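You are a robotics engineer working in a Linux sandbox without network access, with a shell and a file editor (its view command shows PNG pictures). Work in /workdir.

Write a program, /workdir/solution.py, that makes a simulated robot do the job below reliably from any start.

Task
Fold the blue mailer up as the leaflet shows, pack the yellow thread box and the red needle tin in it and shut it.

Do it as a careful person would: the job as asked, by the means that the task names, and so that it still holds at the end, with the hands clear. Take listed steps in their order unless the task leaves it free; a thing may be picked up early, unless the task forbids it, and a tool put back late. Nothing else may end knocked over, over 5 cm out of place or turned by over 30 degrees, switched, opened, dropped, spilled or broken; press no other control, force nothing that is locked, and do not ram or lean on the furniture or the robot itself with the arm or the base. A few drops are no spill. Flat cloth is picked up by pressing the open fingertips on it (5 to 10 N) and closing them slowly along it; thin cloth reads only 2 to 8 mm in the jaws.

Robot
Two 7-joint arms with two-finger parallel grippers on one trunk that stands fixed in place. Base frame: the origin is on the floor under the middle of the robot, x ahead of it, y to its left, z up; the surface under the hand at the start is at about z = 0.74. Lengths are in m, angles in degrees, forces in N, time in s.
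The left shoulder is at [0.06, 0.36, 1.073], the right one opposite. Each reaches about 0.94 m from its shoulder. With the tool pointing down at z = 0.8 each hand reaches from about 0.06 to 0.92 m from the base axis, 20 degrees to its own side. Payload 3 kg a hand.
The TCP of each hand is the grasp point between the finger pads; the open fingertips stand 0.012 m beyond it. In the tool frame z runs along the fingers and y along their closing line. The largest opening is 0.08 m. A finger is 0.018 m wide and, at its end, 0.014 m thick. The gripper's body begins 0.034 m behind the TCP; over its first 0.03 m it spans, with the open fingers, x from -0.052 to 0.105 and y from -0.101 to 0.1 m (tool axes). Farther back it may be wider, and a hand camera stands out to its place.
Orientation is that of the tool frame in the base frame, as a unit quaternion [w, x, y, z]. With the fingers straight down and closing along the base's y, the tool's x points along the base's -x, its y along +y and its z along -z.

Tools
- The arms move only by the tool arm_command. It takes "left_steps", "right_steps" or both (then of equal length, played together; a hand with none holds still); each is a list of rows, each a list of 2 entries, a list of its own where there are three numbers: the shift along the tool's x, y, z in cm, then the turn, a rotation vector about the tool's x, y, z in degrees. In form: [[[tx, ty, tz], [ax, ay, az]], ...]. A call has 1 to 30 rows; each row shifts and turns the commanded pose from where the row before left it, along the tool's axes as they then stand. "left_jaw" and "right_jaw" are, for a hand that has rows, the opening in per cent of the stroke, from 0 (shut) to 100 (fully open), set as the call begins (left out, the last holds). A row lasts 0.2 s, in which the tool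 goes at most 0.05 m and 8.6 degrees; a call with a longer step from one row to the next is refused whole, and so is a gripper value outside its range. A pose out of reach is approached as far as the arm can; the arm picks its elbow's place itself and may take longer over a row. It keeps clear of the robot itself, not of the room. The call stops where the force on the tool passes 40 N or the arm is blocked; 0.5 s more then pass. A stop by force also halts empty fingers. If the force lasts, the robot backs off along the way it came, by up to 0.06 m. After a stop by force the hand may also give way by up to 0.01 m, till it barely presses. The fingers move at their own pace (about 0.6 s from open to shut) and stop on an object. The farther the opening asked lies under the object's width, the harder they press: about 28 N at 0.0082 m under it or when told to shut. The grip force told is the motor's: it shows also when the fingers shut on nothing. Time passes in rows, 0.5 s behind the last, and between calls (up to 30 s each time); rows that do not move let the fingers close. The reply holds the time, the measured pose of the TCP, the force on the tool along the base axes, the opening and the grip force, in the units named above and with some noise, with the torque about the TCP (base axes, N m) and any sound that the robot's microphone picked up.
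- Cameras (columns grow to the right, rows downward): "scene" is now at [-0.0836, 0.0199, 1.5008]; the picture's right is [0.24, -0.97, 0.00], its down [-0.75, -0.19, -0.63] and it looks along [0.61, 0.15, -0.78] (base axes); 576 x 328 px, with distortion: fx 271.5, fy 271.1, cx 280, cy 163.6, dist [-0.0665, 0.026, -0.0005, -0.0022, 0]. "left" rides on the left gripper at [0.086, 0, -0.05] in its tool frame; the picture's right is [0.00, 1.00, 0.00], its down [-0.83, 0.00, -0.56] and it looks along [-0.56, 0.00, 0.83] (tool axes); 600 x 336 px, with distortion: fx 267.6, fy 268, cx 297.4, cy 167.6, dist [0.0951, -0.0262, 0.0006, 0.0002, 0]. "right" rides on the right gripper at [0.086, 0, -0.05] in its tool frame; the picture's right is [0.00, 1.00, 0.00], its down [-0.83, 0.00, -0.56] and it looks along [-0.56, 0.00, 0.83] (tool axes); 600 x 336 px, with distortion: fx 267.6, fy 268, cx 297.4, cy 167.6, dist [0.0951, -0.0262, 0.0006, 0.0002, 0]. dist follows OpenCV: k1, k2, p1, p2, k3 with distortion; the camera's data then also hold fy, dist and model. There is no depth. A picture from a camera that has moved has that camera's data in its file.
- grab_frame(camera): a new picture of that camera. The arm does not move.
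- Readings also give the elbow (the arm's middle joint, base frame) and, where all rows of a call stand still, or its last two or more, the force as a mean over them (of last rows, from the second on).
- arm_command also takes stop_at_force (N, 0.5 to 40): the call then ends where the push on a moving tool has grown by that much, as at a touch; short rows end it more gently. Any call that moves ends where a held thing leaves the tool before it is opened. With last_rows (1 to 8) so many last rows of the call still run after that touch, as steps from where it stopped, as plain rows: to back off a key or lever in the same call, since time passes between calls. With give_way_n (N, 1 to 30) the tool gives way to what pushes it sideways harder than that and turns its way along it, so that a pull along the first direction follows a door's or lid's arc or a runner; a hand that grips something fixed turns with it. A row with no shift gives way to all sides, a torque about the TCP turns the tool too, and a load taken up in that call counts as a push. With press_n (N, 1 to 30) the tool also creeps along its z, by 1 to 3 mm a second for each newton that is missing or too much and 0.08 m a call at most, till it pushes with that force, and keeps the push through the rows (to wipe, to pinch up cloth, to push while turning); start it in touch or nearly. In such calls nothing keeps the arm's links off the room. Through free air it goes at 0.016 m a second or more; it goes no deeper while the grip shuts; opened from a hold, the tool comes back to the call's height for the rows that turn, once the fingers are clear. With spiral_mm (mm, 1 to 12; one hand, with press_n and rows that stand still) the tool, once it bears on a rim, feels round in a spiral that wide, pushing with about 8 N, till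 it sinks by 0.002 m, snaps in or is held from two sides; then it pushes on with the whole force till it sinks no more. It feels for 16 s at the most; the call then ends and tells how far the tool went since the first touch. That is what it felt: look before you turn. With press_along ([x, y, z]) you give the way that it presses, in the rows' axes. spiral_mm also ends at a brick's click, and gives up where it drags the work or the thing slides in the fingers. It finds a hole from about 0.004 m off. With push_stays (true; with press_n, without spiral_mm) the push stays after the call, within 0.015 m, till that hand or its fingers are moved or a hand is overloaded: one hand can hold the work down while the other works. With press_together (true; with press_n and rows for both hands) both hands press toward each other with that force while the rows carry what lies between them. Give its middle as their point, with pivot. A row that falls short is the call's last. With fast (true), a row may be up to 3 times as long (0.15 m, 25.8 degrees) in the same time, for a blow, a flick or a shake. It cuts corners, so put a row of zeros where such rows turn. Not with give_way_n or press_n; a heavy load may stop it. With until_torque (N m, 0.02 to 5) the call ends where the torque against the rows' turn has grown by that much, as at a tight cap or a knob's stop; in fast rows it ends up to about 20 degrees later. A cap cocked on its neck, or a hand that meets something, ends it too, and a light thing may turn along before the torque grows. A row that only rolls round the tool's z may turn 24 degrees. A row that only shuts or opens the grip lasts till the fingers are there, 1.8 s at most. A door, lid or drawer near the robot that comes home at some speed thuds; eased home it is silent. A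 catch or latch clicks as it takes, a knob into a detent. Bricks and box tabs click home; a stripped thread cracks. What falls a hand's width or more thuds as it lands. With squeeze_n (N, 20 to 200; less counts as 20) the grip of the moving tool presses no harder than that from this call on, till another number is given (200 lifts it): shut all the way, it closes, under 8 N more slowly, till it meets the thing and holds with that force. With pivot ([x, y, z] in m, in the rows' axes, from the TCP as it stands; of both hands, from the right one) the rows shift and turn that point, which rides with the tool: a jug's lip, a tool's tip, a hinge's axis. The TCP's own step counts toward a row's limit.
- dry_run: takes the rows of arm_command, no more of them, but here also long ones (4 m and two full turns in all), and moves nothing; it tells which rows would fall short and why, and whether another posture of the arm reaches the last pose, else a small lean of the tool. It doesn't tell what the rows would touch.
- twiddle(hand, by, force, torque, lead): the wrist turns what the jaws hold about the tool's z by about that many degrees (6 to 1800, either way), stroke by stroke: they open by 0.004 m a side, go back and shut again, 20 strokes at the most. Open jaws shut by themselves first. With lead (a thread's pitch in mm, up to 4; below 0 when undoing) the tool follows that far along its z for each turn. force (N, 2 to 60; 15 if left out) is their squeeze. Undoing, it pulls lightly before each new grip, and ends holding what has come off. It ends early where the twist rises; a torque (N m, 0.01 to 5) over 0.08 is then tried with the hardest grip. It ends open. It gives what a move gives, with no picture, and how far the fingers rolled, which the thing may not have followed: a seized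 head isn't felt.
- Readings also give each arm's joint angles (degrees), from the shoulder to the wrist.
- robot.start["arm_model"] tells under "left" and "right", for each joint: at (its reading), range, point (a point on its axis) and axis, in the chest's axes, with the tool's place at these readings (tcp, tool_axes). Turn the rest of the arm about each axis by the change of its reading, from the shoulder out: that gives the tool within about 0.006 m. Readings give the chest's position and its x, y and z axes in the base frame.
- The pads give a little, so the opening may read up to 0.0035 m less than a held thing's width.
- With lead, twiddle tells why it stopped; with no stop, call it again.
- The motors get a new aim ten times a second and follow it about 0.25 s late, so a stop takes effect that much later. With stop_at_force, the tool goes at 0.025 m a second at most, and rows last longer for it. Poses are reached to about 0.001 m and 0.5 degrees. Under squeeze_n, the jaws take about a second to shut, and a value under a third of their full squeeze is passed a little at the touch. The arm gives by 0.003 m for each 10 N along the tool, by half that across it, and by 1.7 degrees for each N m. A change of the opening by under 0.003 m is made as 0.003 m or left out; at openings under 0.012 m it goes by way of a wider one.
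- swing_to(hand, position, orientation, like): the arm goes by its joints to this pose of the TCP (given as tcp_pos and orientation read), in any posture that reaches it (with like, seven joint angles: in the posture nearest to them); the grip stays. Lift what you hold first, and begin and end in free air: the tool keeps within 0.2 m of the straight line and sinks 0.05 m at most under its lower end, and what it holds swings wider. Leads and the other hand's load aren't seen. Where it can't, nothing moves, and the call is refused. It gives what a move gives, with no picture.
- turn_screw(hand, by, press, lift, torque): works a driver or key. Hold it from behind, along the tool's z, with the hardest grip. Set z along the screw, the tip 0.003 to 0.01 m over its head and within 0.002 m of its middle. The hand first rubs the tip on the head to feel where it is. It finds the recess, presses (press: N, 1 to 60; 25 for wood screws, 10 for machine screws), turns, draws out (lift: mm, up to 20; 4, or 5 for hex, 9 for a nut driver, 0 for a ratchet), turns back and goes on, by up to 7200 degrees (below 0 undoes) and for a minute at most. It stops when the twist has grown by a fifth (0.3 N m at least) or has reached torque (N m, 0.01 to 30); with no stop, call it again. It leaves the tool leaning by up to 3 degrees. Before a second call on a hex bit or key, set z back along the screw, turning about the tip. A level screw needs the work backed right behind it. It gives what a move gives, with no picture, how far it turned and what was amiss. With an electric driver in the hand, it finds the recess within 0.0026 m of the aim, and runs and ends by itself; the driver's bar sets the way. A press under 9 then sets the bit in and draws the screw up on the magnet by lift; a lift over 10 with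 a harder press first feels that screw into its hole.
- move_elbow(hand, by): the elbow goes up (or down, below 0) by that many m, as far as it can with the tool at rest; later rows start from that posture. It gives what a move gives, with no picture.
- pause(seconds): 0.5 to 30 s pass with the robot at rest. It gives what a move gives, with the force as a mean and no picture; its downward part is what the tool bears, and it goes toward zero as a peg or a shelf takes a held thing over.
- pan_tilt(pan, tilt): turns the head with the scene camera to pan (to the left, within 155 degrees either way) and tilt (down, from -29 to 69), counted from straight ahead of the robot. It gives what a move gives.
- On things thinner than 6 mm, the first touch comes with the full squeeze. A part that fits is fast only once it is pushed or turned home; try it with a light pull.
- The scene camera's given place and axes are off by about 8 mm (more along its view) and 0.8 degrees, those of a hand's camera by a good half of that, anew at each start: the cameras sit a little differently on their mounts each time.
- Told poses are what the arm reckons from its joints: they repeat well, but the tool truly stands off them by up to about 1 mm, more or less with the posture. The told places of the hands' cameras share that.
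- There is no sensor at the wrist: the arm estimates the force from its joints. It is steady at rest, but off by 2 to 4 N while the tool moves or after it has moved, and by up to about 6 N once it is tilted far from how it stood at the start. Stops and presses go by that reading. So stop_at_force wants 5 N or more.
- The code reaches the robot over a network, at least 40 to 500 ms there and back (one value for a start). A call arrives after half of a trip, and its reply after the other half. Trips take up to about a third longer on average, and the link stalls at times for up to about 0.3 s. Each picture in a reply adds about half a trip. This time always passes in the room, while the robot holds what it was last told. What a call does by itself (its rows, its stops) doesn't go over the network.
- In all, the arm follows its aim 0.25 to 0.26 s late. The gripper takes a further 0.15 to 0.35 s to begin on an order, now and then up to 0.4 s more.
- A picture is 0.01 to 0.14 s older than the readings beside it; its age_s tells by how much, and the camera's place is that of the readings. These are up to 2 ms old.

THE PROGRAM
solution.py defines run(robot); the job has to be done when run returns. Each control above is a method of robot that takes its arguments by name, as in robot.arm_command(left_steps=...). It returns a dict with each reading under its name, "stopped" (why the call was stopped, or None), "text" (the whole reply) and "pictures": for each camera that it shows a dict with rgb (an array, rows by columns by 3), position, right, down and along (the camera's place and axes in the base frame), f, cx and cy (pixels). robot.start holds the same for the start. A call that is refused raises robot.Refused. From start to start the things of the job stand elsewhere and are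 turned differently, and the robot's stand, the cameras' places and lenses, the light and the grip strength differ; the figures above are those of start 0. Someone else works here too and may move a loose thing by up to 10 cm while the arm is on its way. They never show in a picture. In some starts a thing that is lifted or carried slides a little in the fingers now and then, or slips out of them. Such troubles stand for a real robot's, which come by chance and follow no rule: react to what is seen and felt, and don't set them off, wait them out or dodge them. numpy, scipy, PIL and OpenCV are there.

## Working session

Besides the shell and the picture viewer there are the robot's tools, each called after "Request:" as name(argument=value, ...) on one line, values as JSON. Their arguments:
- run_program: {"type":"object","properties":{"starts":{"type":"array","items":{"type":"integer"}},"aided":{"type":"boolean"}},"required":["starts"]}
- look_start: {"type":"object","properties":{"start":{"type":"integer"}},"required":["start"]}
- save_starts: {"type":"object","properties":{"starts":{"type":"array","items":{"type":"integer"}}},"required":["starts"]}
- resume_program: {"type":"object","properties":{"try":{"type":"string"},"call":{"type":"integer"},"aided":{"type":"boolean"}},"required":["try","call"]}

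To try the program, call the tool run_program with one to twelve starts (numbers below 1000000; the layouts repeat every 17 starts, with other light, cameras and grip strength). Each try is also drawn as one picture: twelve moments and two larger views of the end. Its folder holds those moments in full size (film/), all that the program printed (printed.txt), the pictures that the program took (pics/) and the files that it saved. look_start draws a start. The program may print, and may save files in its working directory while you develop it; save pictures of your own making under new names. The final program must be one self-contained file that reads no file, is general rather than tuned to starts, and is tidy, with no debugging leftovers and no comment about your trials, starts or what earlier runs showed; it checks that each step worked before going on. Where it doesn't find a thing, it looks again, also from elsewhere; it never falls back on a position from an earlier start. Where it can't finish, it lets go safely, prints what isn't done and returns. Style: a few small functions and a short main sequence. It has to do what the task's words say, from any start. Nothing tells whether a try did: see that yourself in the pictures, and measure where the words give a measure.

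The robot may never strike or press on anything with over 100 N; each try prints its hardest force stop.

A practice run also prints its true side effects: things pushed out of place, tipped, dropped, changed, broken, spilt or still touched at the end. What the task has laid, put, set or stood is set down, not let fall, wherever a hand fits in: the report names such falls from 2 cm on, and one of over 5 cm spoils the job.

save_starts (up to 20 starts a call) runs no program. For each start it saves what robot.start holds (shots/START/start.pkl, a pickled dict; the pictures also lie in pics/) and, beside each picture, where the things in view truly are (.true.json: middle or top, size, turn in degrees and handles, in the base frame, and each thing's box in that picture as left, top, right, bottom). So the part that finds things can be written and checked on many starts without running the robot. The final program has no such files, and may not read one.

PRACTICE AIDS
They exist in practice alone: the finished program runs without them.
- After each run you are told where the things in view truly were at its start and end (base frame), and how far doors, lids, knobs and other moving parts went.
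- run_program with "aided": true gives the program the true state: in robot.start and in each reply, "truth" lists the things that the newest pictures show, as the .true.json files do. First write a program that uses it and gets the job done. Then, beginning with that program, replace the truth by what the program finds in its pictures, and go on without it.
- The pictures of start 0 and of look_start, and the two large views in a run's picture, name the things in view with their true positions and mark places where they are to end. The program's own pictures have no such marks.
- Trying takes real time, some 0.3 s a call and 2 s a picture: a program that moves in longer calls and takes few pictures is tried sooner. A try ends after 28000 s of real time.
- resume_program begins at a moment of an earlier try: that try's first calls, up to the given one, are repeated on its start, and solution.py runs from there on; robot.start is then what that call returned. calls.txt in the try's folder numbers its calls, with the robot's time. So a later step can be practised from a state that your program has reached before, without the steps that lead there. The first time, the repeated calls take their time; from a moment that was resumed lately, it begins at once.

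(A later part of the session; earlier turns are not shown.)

Request:
resume_program(try="runs/027_start8", call=47, aided=true)

```text
start 8: the program ran to its end; ended at 102 s after 19 calls; force stops 0; side effects: mend box front is still touched; mend box flap is still touched; picture: runs/028_start8/film.png
truly, at the start (base frame, m): blue mailer middle [0.589, -0.159, 0.741], turned 85.0 degrees; yellow thread box middle [0.545, 0.286, 0.754], turned 113.0 degrees; blue mailer inside top [0.585, -0.159, 0.743], turned 85.0 degrees; red needle tin middle [0.626, 0.325, 0.753], turned 120.0 degrees; mailer leaflet middle [0.328, 0.241, 0.873], turned 93.0 degrees; blue mailer front wall middle [0.681, -0.166, 0.741], turned to 0.0 degrees (shut 90.0, open 0.0); blue mailer back wall middle [0.496, -0.152, 0.741], turned to -0.0 degrees (shut 90.0, open 0.0); blue mailer left outer wall middle [0.578, -0.289, 0.741], turned to 0.0 degrees (shut 90.0, open 0.0); blue mailer left front ear middle [0.67, -0.288, 0.741], turned to -0.0 degrees (shut 90.0, open 0.0); blue mailer right outer wall middle [0.599, -0.029, 0.741], turned to 0.0 degrees (shut 90.0, open 0.0); blue mailer left wall top middle [0.576, -0.323, 0.741], turned to 0.0 degrees (shut 90.0, open 0.0); blue mailer left back ear middle [0.488, -0.274, 0.741], turned to 0.0 degrees (shut 90.0, open 0.0); posting tray middle [0.586, 0.305, 0.746], turned 116.0 degrees; blue mailer right front ear middle [0.69, -0.044, 0.741], turned to -0.0 degrees (shut 90.0, open 0.0); blue mailer right back ear middle [0.507, -0.03, 0.741], turned to 0.0 degrees (shut 90.0, open 0.0); blue mailer right wall top middle [0.602, 0.005, 0.741], turned to 0.0 degrees (shut 90.0, open 0.0)
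truly, at the end (base frame, m): blue mailer middle [0.688, -0.156, 0.742], turned 90.0 degrees; yellow thread box middle [0.545, 0.286, 0.754], turned 113.0 degrees; blue mailer inside top [0.684, -0.156, 0.743], turned 90.0 degrees; red needle tin middle [0.626, 0.325, 0.753], turned 120.0 degrees; blue mailer tuck flap middle [0.547, -0.155, 0.937], turned to 0.0 degrees (shut 90.0, open 0.0); blue mailer front wall middle [0.761, -0.156, 0.771], turned to 67.5 degrees (shut 90.0, open 0.0); blue mailer left front ear middle [0.76, -0.279, 0.77], turned to 0.0 degrees (shut 90.0, open 0.0); blue mailer left outer wall middle [0.687, -0.286, 0.742], turned to 0.0 degrees (shut 90.0, open 0.0); blue mailer lid middle [0.58, -0.155, 0.855], turned to 0.0 degrees (shut 90.0, open 0.0); blue mailer right lid wing middle [0.58, -0.045, 0.856], turned to 0.0 degrees (shut 90.0, open 0.0); blue mailer back wall middle [0.615, -0.155, 0.771], turned to 68.0 degrees (shut 90.0, open 0.0); blue mailer left back ear middle [0.614, -0.278, 0.769], turned to 0.0 degrees (shut 90.0, open 0.0); blue mailer right front ear middle [0.765, -0.034, 0.768], turned to -7.0 degrees (shut 90.0, open 0.0); blue mailer left lid wing middle [0.579, -0.266, 0.856], turned to 0.6 degrees (shut 90.0, open 0.0); blue mailer right outer wall middle [0.689, -0.026, 0.742], turned to 0.0 degrees (shut 90.0, open 0.0); blue mailer right back ear middle [0.616, -0.033, 0.769], turned to 0.0 degrees (shut 90.0, open 0.0)
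truly, parts that move: blue mailer front wall turns from 90 (shut) to 0 (open) degrees: 0 at the start, -8.4 to 116.9 on the way, 67.5 at the end; blue mailer back wall turns from 90 (shut) to 0 (open) degrees: -0 at the start, -0 to 137.5 on the way, 68 at the end; blue mailer left outer wall turns from 90 (shut) to 0 (open) degrees: 0 at the start, -2.4 to 0.1 on the way, 0 at the end; blue mailer left front ear turns from 90 (shut) to 0 (open) degrees: -0 at the start, -0 to -0 on the way, 0 at the end; blue mailer right outer wall turns from 90 (shut) to 0 (open) degrees: 0 at the start, -5.3 to 0 on the way, 0 at the end; blue mailer left wall top turns from 90 (shut) to 0 (open) degrees: 0 at the start, 0 to 0 on the way, -0 at the end; blue mailer left back ear turns from 90 (shut) to 0 (open) degrees: 0 at the start, -0.3 to 0.6 on the way, 0 at the end; blue mailer right front ear turns from 90 (shut) to 0 (open) degrees: -0 at the start, -7 to -0 on the way, -7 at the end
```

```bash
cd /workdir; cat $(ls -d runs/* | tail -1)/log.txt | cut -c1-200
```

```text
  1 TRUE look [ 688. -152.    1.] dyaw 0 tilt 0 F=89 B=67 fe+=-7
== nudge
  2   90s R 73.2,-55.8,29.6 f3,1,2 g2.9 
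  3   94s L -184.3,40.4,204.1 f-1,-2,3 g0.0 
  4   95s L -162.6,40.1,205.1 f-3,0,2 g0.0 
SHORT 82.57221112661752
  5 TRUE  [ 0. -4.  2.] dyaw 0 tilt 0 F=67 B=68 fe+=-7
  6   96s L -161.5,39.8,205.3 f-3,-0,3 g0.0 
  7 TRUE  [ 0. -4.  2.] dyaw 0 tilt 0 F=67 B=68 fe+=-7
  8   97s L -161.8,39.9,205.2 f-3,-0,3 g0.0 
SHORT 121.82422730924773
  9 TRUE  [ 0. -4.  2.] dyaw 0 tilt 0 F=67 B=68 fe+=-7
 10   98s L -161.8,39.9,205.2 f-3,-1,3 g0.0 
 11 TRUE  [ 0. -4.  2.] dyaw 0 tilt 0 F=67 B=68 fe+=-7
 12   99s L -161.8,39.9,205.2 f-3,-1,3 g0.0 
SHORT 161.82417111066957
 13 TRUE  [ 0. -4.  2.] dyaw 0 tilt 0 F=67 B=68 fe+=-7
 14  100s L -161.8,39.9,205.2 f-3,-1,3 g0.0 
 15 TRUE  [ 0. -4.  2.] dyaw 0 tilt 0 F=67 B=68 fe+=-7
 16  101s L -161.8,39.9,205.2 f-3,-1,3 g0.0 
SHORT 191.82414434261204
 17 TRUE  [ 0. -4.  2.] dyaw 0 tilt 0 F=67 B=68 fe+=-7
 18  102s L -161.8,39.9,205.2 f-3,-1,3 g0.0 
 19 TRUE  [ 0. -4.  2.] dyaw 0 tilt 0 F=67 B=68 fe+=-7
```

```bash
cd /workdir; ls; cat core.py
```

```text
check.py
core.py
dev.py
devlog.py
exp.py
exp_back.py
fake.py
joints.txt
lib0.py
lib1.py
log.txt
main_explore.py
model.py
pics
runs
sheet.py
shots
solution.py
stages.py
stages_old.py
start0
tools_show.py
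trace.py
import numpy as np
import cv2
from scipy.spatial.transform import Rotation

HANDS = ("left", "right")
TABLE = 740.0                      # lengths are in mm and angles in degrees throughout
FINGERTIP = 12.0                   # how far the fingertips stand beyond the TCP
CAMERA_FROM = {"left": -85.0, "right": 60.0}   # the wrist turns the camera from this azimuth on


def turn(axis, degrees):
    return Rotation.from_rotvec(np.radians(degrees) * np.array(axis, float)).as_matrix()


def spin(degrees):
    return turn((0, 0, 1), degrees)


def cos(degrees):
    return np.cos(np.radians(degrees))


def sin(degrees):
    return np.sin(np.radians(degrees))


def tool(camera, lean=0.0, toward=0.0):
    """Fingers down, the camera at one azimuth, the wrist leaning toward another."""
    return turn((-sin(toward), cos(toward), 0), lean) @ spin(camera) @ np.diag([1.0, -1.0, -1.0])


def lean_and_roll(hand, axes):
    """Splits an orientation into a lean vector and a camera azimuth within the wrist's range."""
    axis = np.cross((0, 0, -1), axes[:, 2])
    lean = axis * np.degrees(np.arctan2(np.linalg.norm(axis), -axes[2, 2])) / max(np.linalg.norm(axis), 1e-9)
    x = turn(lean, -1) @ axes[:, 0]
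    roll = (np.degrees(np.arctan2(x[1], x[0])) - CAMERA_FROM[hand]) % 360 + CAMERA_FROM[hand]
    return np.array([lean[0], lean[1], roll])


class Frame:
    """A place on the table with a heading."""

    def __init__(self, x=0.0, y=0.0, yaw=0.0):
        self.x, self.y, self.yaw = x, y, yaw
        self.origin, self.axes = np.array([x, y, TABLE]), spin(yaw)

    def world(self, points):
        return np.asarray(points, float) @ self.axes.T + self.origin

    def local(self, points):
        return (np.asarray(points, float) - self.origin) @ self.axes

    def pose(self, tip, axes):
        return self.world(tip), self.axes @ axes


class Arms:
    """Moves the fingertips through poses (point, axes) given in the base frame."""

    def __init__(self, robot):
        self.robot, self.state, self.heard = robot, robot.start, ""
        self.aim = {hand: self.measured(hand) for hand in HANDS}

    def measured(self, hand):
        w, x, y, z = self.state[hand + "_orientation"]
        axes = Rotation.from_quat([x, y, z, w]).as_matrix()
        return 1000 * np.array(self.state[hand + "_tcp_pos"]) + FINGERTIP * axes[:, 2], axes

    def sync(self, *hands):
        self.aim.update({hand: self.measured(hand) for hand in hands})

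    def force(self, hand):
        return np.array(self.state[hand + "_wrist_force"])

    def gap(self, hand):
        return 1000 * self.state[hand + "_finger_gap"]

    def waypoints(self, ways, step):
        """Cuts the hands' ways into rows of equal number."""
        now = {h: np.r_[self.aim[h][0], lean_and_roll(h, self.aim[h][1])] for h in ways}
        rows = {h: [] for h in ways}
        for i in range(max(map(len, ways.values()))):
            goal = {h: way[min(i, len(way) - 1)] for h, way in ways.items()}
            goal = {h: np.r_[tip, lean_and_roll(h, axes)] for h, (tip, axes) in goal.items()}
            change = [goal[h] - now[h] for h in ways]
            count = max(max(np.linalg.norm(d[:3]) / step, np.linalg.norm(d[3:]) / min(7.5, step)) for d in change)
            for h in ways:
                for q in np.linspace(now[h], goal[h], int(count) + 2)[1:]:
                    rows[h].append((q[:3], turn((q[3], q[4], 0), 1) @ tool(q[5])))
            now = goal
        return rows

    def move(self, step=45.0, jaws=None, loose=False, **ways):
        """Plays the ways of one or both hands; step is mm a row. False if the robot stopped."""
        options = {key: ways.pop(key) for key in list(ways) if key not in HANDS}
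        options.update({hand + "_jaw": gap / 0.8 for hand, gap in (jaws or {}).items()})
        rows = self.waypoints(ways, step)
        for first in range(0, len(next(iter(rows.values()))), 30):
            steps = {hand + "_steps": [self.row(hand, pose) for pose in poses[first:first + 30]]
                     for hand, poses in rows.items()}
            self.state = self.robot.arm_command(**steps, **options)
            self.heard += self.state["text"]
            off = max(np.linalg.norm(self.measured(hand)[0] - self.aim[hand][0]) for hand in rows)
            if self.state["stopped"] or off > 10 and not loose and "press_n" not in options:
                if not self.state["stopped"]: log('SHORT', off)
                self.sync(*HANDS)
                return False
        return True

    def row(self, hand, pose):
        (tip, axes), (new_tip, new_axes) = self.aim[hand], pose
        self.aim[hand] = pose
        shift = new_tip - FINGERTIP * new_axes[:, 2] - tip + FINGERTIP * axes[:, 2]
        return [(shift @ axes / 10).tolist(), np.degrees(Rotation.from_matrix(axes.T @ new_axes).as_rotvec()).tolist()]

    def go(self, hand, way, step=45.0, gap=None, **options):
        return self.move(step, None if gap is None else {hand: gap}, **{hand: way}, **options)

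    def grip(self, hand, gap):
        self.go(hand, [self.aim[hand]] * 6, gap=gap)
        return self.gap(hand)

    def shifted(self, hand, by):
        return self.aim[hand][0] + by, self.aim[hand][1]

    def at_height(self, hand, height):
        tip, axes = self.aim[hand]
        return np.array([tip[0], tip[1], TABLE + height]), axes


# ---------------------------------------------------------------- the mailer's die-cut shape
# Mailer frame: u toward the front wall, v across, z up from the table.

def both_halves(half):
    return half + [(u, -v) for u, v in half[::-1]]


def panels():
    """name: (parent, a point on the crease, the way out from it, outline), parents first."""
    notch = [(123.5 - 10.5 * sin(a), 10.5 * cos(a)) for a in (0, 30, 60)]
    corner = [(-282 - 18 * sin(a), 64 + 18 * cos(a)) for a in (0, 30, 60, 90)]
    shape = {
        "base": (None, (0, 0), (1, 0), both_halves([(-61.5, 98), (61.5, 98)])),
        "front": ("base", (61.5, 0), (1, 0), both_halves([(61.5, 95), (123.5, 95)] + notch)),
        "back": ("base", (-61.5, 0), (-1, 0), both_halves([(-61.5, 95), (-124.6, 95)])),
        "lid": ("back", (-124.6, 0), (-1, 0), both_halves([(-124.6, 87), (-244, 87)])),
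        "tuck": ("lid", (-244, 0), (-1, 0), both_halves([(-244, 82)] + corner)),
    }
    ear = [(64, 95), (64.5, 148), (67, 151.5), (106, 151.5), (119, 127), (121.5, 95)]
    wing = [(-126, 87), (-126.5, 92), (-133, 106), (-142, 116), (-157, 127), (-178, 140), (-218.5, 140), (-237, 87)]
    sides = {
        "front ear": ("front", 95, ear),
        "back ear": ("back", 95, [(-u - 0.5, v) for u, v in ear]),
        "wing": ("lid", 87, wing),
        "outer": ("base", 98.2, [(-62.5, 98.2), (-62.5, 161.3), (62.5, 161.3), (62.5, 98.2)]),
        "top": ("outer", 161.3, [(-58.5, 161.3), (-58.5, 168), (58.5, 168), (58.5, 161.3)]),
        "inner": ("top", 168, [(-58.5, 168), (-57, 229), (57, 229), (58.5, 168)]),
    }
    for name, (parent, crease, outline) in sides.items():
        for side in (1, -1):
            shape[name, side] = ((parent, side) if parent in sides else parent, (0, side * crease), (0, side),
                                 [(u, side * v) for u, v in outline])
    return shape


PANELS = panels()


def placed_panels(angles):
    """name: (axes, offset) that take a panel from the flat blank to where these folds put it."""
    placed = {None: (np.eye(3), np.zeros(3))}
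    for name, (parent, point, out, _) in PANELS.items():
        crease, fold = np.array([*point, 1.5]), turn((out[1], -out[0], 0), angles.get(name, 0.0))
        axes, offset = placed[parent]
        placed[name] = axes @ fold, offset + axes @ (crease - fold @ crease)
    return placed
```

```bash
cd /workdir; cat stages.py; cat exp_back.py; cat exp.py; cat devlog.py
```

```text
THICK = 13.5                       # a fingertip along the closing line; it is 18 wide
HALF = 9.0


def stage(arms, name, box=None, angles=None, skip=()):
    r = arms.robot
    log('==', name)
    if box is not None:
        r.frame = box
    if type(r.r).__name__ == 'Fake':
        r.r.stage = name
        if angles is not None:
            r.r.set_box(box, angles, skip)
        else:
            r.r.box = None


def sweep(start, end, step=5.0):
    return np.linspace(start, end, int(abs(end - start) / step) + 2)


def travel(arms, height, jaws=None, **goals):
    """Straight up to a height, across, and down to the goal."""
    ways = {}
    for hand, (tip, axes) in goals.items():
        top = max(height + TABLE, tip[2])
        ways[hand] = [arms.at_height(hand, max(height, arms.aim[hand][0][2] - TABLE)), (np.r_[tip[:2], top], axes), (tip, axes)]
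    return arms.move(jaws=jaws, **ways)


def feel(arms, hand, pose, force=6, step=1.5):
    """Creeps toward a pose until something is touched; tells whether it was."""
    return not arms.go(hand, [pose], step=step, stop_at_force=force)


def hold_down(arms, box, u, v, axes):
    travel(arms, 150, {"left": 80}, left=box.pose((u, v, 13), axes))
    arms.go("left", [arms.aim["left"]] * 7, press_n=20, push_stays=True, press_along=(axes.T @ (0, 0, -1)).tolist())


def lift_off(arms, hand, by):
    arms.sync(hand)
    arms.go(hand, [arms.shifted(hand, by)], loose=True)
    arms.sync(hand)


class Crease:
    """Poses of the right fingertips in the plane across a crease: r outward from it, z up."""

    def __init__(self, box, point, outward, camera):
        self.box, self.point, self.outward, self.camera = box, np.array([*point, 0.0]), outward, camera
        self.out = np.array([cos(outward), sin(outward), 0])

    def at(self, r, z, lean=0.0, lead=THICK, roll=0.0):
        """The pose that puts at (r, z) the fingertip corner lying lead inward of the hand's middle."""
        axes = turn(np.cross((0, 0, 1), self.out), lean) @ turn(self.out, 3) @ tool(self.camera + roll)
        return self.box.pose(self.point + (r + lead * cos(lean)) * self.out + (0, 0, z - lead * sin(lean)), axes)

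    def kick_up(self, arms, reach):
        """Lifts a flat flap by friction on its edge, far enough that it stays off the table."""
        travel(arms, 110, {"right": 0}, right=self.at(reach + 8, 7))
        if feel(arms, "right", self.at(reach + 8, -3)):
            self.point[2] = arms.measured("right")[0][2] - TABLE
        if feel(arms, "right", self.at(reach - 7, -0.5), force=7):
            self.point += self.out * ((arms.measured("right")[0] - self.at(reach, 0)[0]) @ self.box.axes @ self.out)
        log('edge', self.point)
        arms.go("right", [self.at(reach - 5, -1)], step=2)
        way = [self.at((reach - 1) * cos(a) - 4.5, (reach - 1) * sin(a) - 1) for a in sweep(0, 48, 4)]
        arms.go("right", way, step=6)
        arms.robot.true()


def on_face(r, angle):
    """A point on the outer face of a panel that stands at this angle."""
    return r * cos(angle) + 1.5 * sin(angle), 1.5 + r * sin(angle) - 1.5 * cos(angle)


GRIP_V = -55


def on_wall(box, swing=0.0, lean=0.0):
    """The right hand on the front wall while the base is swung up about the back crease."""
    tip = np.array([-61.5 + 123 * cos(swing) - 31 * sin(lean), GRIP_V, 1.5 + 123 * sin(swing) + 31 * cos(lean)])
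    return box.pose(tip, tool(270, lean, 180))


def raise_front(arms, box):
    hold_down(arms, box, -45, 50, tool(135, 22, 135))
    crease = Crease(box, (61.5, -45), 0, 270)
    crease.kick_up(arms, 62)
    arms.go("right", [crease.at(72, 47), crease.at(72, 11, 15)], step=20)
    arms.robot.true()
    way = [crease.at(r, z, lean) for r, z, lean in ((58, 12, 15), (44, 28, 15), (22, 44, 8))]
    way += [crease.at(*on_face(50, a)) for a in sweep(90, 122)]
    arms.go("right", way, step=9)
    arms.robot.true()
    arms.go("right", [crease.at(10, 66), crease.at(30, 80)], step=20)
    arms.robot.true()
    tip, axes = on_wall(box)
    arms.go("right", [(tip + box.axes @ (12, 0, 50), axes)] * 3 + [(tip + box.axes @ (12, 0, 0), axes)], gap=80)
    arms.go("right", [(tip, axes)] * 6, gap=0)
    lift_off(arms, 'left', (0, 0, 45))
    return arms.gap("right") > 1.2


def slide(arms, box, *goals):
    way = []
    for goal in goals:
        way += [on_wall(Frame(*p)) for p in np.linspace((box.x, box.y, box.yaw), (goal.x, goal.y, goal.yaw), 2 + int(abs(goal.yaw - box.yaw) / 7))]
        box = goal
    arms.go("right", way, step=20)


def raise_back(arms, box, away):
    hold_down(arms, box, -170, 60, tool(120, 20, 120))
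    swung = lambda a, b: [on_wall(box, s, max(0, s - 100)) for s in sweep(a, b)]
    for a, b in ((0, 30), (30, 70), (70, 108)):
        arms.go("right", swung(a, b), step=12); arms.robot.true()
    lift_off(arms, 'left', (0, 0, 45))
    arms.go('left', [away])
    arms.robot.true()
    arms.go("right", swung(108, 130), step=8); arms.robot.true()
    arms.go("right", swung(130, 141), step=6); arms.robot.true()
    arms.robot.pause(seconds=15)
    arms.robot.true()
    for a, b in ((141, 90), (90, 60), (60, 30), (30, 0)):
        arms.go("right", swung(a, b), step=14); arms.robot.true()


def hold_front(arms, box, side):
    axes = tool(-side * 90, 22, -side * 90)
    travel(arms, 130, {"left": 50}, left=box.pose((68, -side * 85, 100), axes))
    arms.go("left", [box.pose((68, -side * 72, 75), axes), box.pose((68, -side * 62, 36), axes)], step=15)
    arms.go("left", [box.pose((62.5, -side * 62, 36), axes)] * 5, gap=0)
    arms.go("left", [box.pose((61.5, -side * 62, 33), axes)], step=2)
    return arms.gap("left")


def let_go(arms, box, side):
    arms.grip("left", 40)
    axes = arms.aim["left"][1]
    arms.go("left", [(box.world((63, -side * 75, 80)), axes), (box.world((70, -side * 220, 200)), axes)], step=30)


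FORK = 58


def fold_ear(arms, box, side, end, gap, wall):
    """Folds in the ear of the front (1) or back (-1) wall with the hand reaching in from the side."""
    axes = tool(-side * 90, FORK, side * 90)
    hinge = 61.5 + 20 / np.tan(np.radians(wall))

    def at(a):
        r = np.interp(a, (0, 70, 110, 145), (42, 42, 34, 26))
        inward, w = r * sin(a) - 1.5 * cos(a), 95 + r * cos(a) + 1.5 * sin(a)
        corner = gap / 2 if gap else -THICK
        corner += np.interp(a, (75, 105), (0, THICK if gap else 2 * THICK))
        return box.pose((end * (hinge - inward - corner), side * (w + 3), 18), axes)
    start = at(-18)
    arms.go("right", [(start[0] + box.axes @ (0, side * 30, 10), start[1]), start], gap=gap, step=30)
    arms.go("right", [at(a) for a in sweep(-18, 145, 8)] + [at(145)] * 8, step=9)
    arms.robot.true()
    arms.go("right", [at(110), (at(100)[0] + box.axes @ (0, side * 75, 15), axes)], step=20)
    arms.robot.true()


def fold_ears(arms, box, side, A):
    stage(arms, 'to ears', box, A)
    travel(arms, 150, {"right": 60}, right=box.pose((-50, side * 200, 40), tool(-side * 90, FORK, side * 90)))
    stage(arms, 'be', box, A, [('back ear', side)])
    fold_ear(arms, box, side, -1, 60, A['back'])
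    A['back ear', side] = 85
    stage(arms, 'fe', box, A, [('front ear', side)])
    fold_ear(arms, box, side, 1, 0, 90)
    A['front ear', side] = 85


def roll_side(arms, box, side, A):
    gap = 50
    stage(arms, 'side', box, A, [(n, side) for n in ('outer', 'top', 'inner')])
    crease = Crease(box, (0, side * 98.2), side * 90, 0, gap)
    crease.catch_edge(arms, 130.8)
    z = 0

    def at(outer, rest, r, z0=0):
        angles, lengths = np.cumsum([outer, rest / 2, rest / 2]), np.array([63.1, 6.7, r])
        w, h = lengths @ cos(angles) + 1.5 * sin(angles[2]), 1.5 + lengths @ sin(angles) - 1.5 * cos(angles[2])
        return crease.at(w - np.interp(angles[2], (170, 190), (0, THICK)), h + z0)
    way = [at(s, 1.15 * s, np.interp(s, (0, 25, 60, 80), (59.7, 58, 52, 52)), z * max(0, 1 - s / 15)) for s in sweep(0, 78, 3)]
    for part in (way[:7], way[6:14], way[13:21], way[20:]):
        arms.go("right", part, step=9); arms.robot.true()
    A['outer', side] = 90
    stage(arms, 'roll', box, A, [(n, side) for n in ('top', 'inner')])
    axes = tool(0)
    for w, h in ((75, 62), (76, 50), (78, 38)):
        arms.go("right", [box.pose((0, side * w, h), axes)], step=6); arms.robot.true()
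    arms.go("right", [box.pose((0, side * 86, 26), axes)], step=4, gap=34); arms.robot.true()
    arms.go("right", [box.pose((0, side * 94, 23), axes)], step=3, gap=18); arms.robot.true()
    arms.grip("right", 0); arms.robot.true()
    arms.grip("right", 40); arms.robot.true()
    arms.go("right", [arms.at_height("right", 110)]); arms.robot.true('right', 'scene')


def begin(robot):
    robot = Spy(robot)
    arms = Arms(robot)
    fake = type(robot.r).__name__ == 'Fake'

    def look(guess=None):
        if fake:
            m = robot.r.T['blue mailer']
            return guess or Frame(m['centre'][0] * 1000, m['centre'][1] * 1000, m['yaw'] - 90)
        return robot.true(tag='look') or guess
    box = look()
    L = 1000 * np.array(robot.r.L[0] if fake else robot.things.get('mailer leaflet', {'centre': [.328, .241, 0]})['centre'])
    return robot, arms, look, box, L


def run(robot):
    robot, arms, look, box, L = begin(robot)
    stage(arms, 'front', box)
    raise_front(arms, box)
    arms.go('left', [arms.at_height('left', 60), ((620, L[1] - 50, 1050), tool(120))], step=40)
    box = look(box)
    A = {'front': 78}
    stage(arms, 'carry', box)
    goal = Frame(L[0] + 215, L[1] - 370, 145)
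    away = Frame(L[0] + 260, L[1] - 440, box.yaw)
    carry(arms, box, [away] + [Frame(away.x, away.y, a) for a in sweep(box.yaw, goal.yaw, 7)] + [goal], 90)
    box = look(goal)
    stage(arms, 'back', box, A, ('base', 'back', 'lid', 'tuck'))
    arms.go('right', [box.pose((-250, 50, 130), tool(180))])
    raise_back(arms, box)
    arms.go('left', [arms.shifted('left', box.axes @ (8, 0, 25)), box.pose((50, 0, 110), tool(0, 20, 0)), box.pose((70, -100, 130), tool(-60, 20, -60))], step=30)
    box = look(box)
    A.update(back=78, lid=0, tuck=4, front=90)
    stage(arms, 'hold', box, A)
    arms.go('right', [box.pose((-150, 250, 150), tool(180))])
    hold_front(arms, box, 1)
    box = look(box)
    fold_ears(arms, box, 1, A)
    box = look(box)
    roll_side(arms, box, 1, A)


def run(robot):
    robot, arms, look, box, L = begin(robot)
    stage(arms, 'front', box)
    arms.go('right', [box.pose((100, -150, 220), tool(270))])
    if not raise_front(arms, box) and type(robot.r).__name__ != 'Fake': return
    robot.true()
    stage(arms, 'slide', box)
    away = ((L[0] + 250, L[1] - 130, 1050), tool(120))
    arms.go('left', [arms.shifted('left', box.axes @ (0, 130, 110)), away])
    out = Frame(690, L[1] - 390, 0)
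    slide(arms, box, out)
    box = out
    stage(arms, 'back', box)
    robot.true()
    raise_back(arms, box, away)


def run(robot):
    robot, arms, look, box, L = begin(robot)
    stage(arms, 'nudge', box)
    arms.go('right', [on_wall(box, 0, -22)], step=10)
    axes = tool(180)
    arms.go('left', [box.pose((-200, 130, 280), axes), box.pose((-185, 40, 260), axes), box.pose((-185, 40, 205), axes)], gap=0)
    for u in (-80, -40, 0, 30):
        arms.go('left', [box.pose((u, 40, 205), axes)], step=15); robot.true()
        arms.go('left', [box.pose((-160, 40, 205), axes)], step=15); robot.true()

# ---- dev logging
np.set_printoptions(precision=1,suppress=True,linewidth=220)
LOG=open('log.txt','w'); JLOG=open('joints.txt','w')
def log(*a): print(*a,file=LOG,flush=True)
SHORT={'front wall':'F','back wall':'B','lid':'Lid','tuck flap':'Tuck','left front ear':'fe-','right front ear':'fe+','left back ear':'be-','right back ear':'be+','left outer wall':'O-','left wall top':'T-','left inner wall':'I-','right outer wall':'O+','right wall top':'T+','right inner wall':'I+','left lid wing':'W-','right lid wing':'W+'}
class Spy:
    def __init__(s,robot):
        s.r=robot; s.start=robot.start; s.Refused=robot.Refused; s.n=0; s.frame=Frame(); s.verbose=True; s.angles={}
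        if 'left_tcp_pos' not in s.start: s.start=robot.pause(seconds=0.5); s.n+=1
    def __getattr__(s,name):
        def call(**k):
            r=getattr(s.r,name)(**k); s.n+=1
            if name=='arm_command' and s.verbose:
                o=f'{s.n:3d} {r["time_s"]:4.0f}s'
                for h in HANDS:
                    if h+'_steps' in k or np.linalg.norm(r[h+'_wrist_force'])>6:
                        w,x,y,z=r[h+'_orientation']; A=Rotation.from_quat([x,y,z,w]).as_matrix()
                        tip=s.frame.local(1000*np.array(r[h+'_tcp_pos'])+12*A[:,2])
                        f=np.array(r[h+'_wrist_force'])@s.frame.axes
                        o+=f" {h[0].upper()} {tip[0]:.1f},{tip[1]:.1f},{tip[2]:.1f} f{f[0]:.0f},{f[1]:.0f},{f[2]:.0f} g{r[h+'_finger_gap']*1000:.1f}"
                        JLOG.write(f"{s.n} {h} "+' '.join(map(str,r[h+'_joint angles']))+'\n'); JLOG.flush()
                ex=[l for l in r['text'].split('\n') if l.split(':')[0] not in r and 'joints allow' not in l and l.strip()]
                ex+=[f'{a}={b}' for a,b in r.items() if 'sound' in a or 'hear' in a or 'micro' in a]
                log(o,*ex,('STOP '+r['stopped'].replace('the force on the tool ','').replace('(the readings are from after the stop)','').split('; the commanded')[0][11:]) if r['stopped'] else '')
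            return r
        return call
    def true(s,*cams,tag=''):
        for c in cams or ('scene',):
            r=s.grab_frame(camera=c)
            if 'pictures' in r: cv2.imwrite(f's{s.n:03d}_{c}.png',r['pictures'][c]['rgb'][...,::-1])
        T={t['name']:t for t in r.get('truth',[])}; s.things=T
        ang={SHORT[k[12:]]:t['now'] for k,t in T.items() if 'now' in t and k[12:] in SHORT}
        s.angles.update(ang); m=T.get('blue mailer'); f=None; pose=''
        if m:
            f=Frame(m['centre'][0]*1000,m['centre'][1]*1000,m['yaw']-90)
            pose=f"{s.frame.local(np.array(m['centre'])*1000)} dyaw {(f.yaw-s.frame.yaw+180)%360-180:.0f} tilt {m['tilt']}"
        log(f'{s.n:3d} TRUE {tag}',pose,' '.join(f'{k}={ang[k]:.0f}' for k in SHORT.values() if k in ang and abs(ang[k])>1.5))
        return f
```

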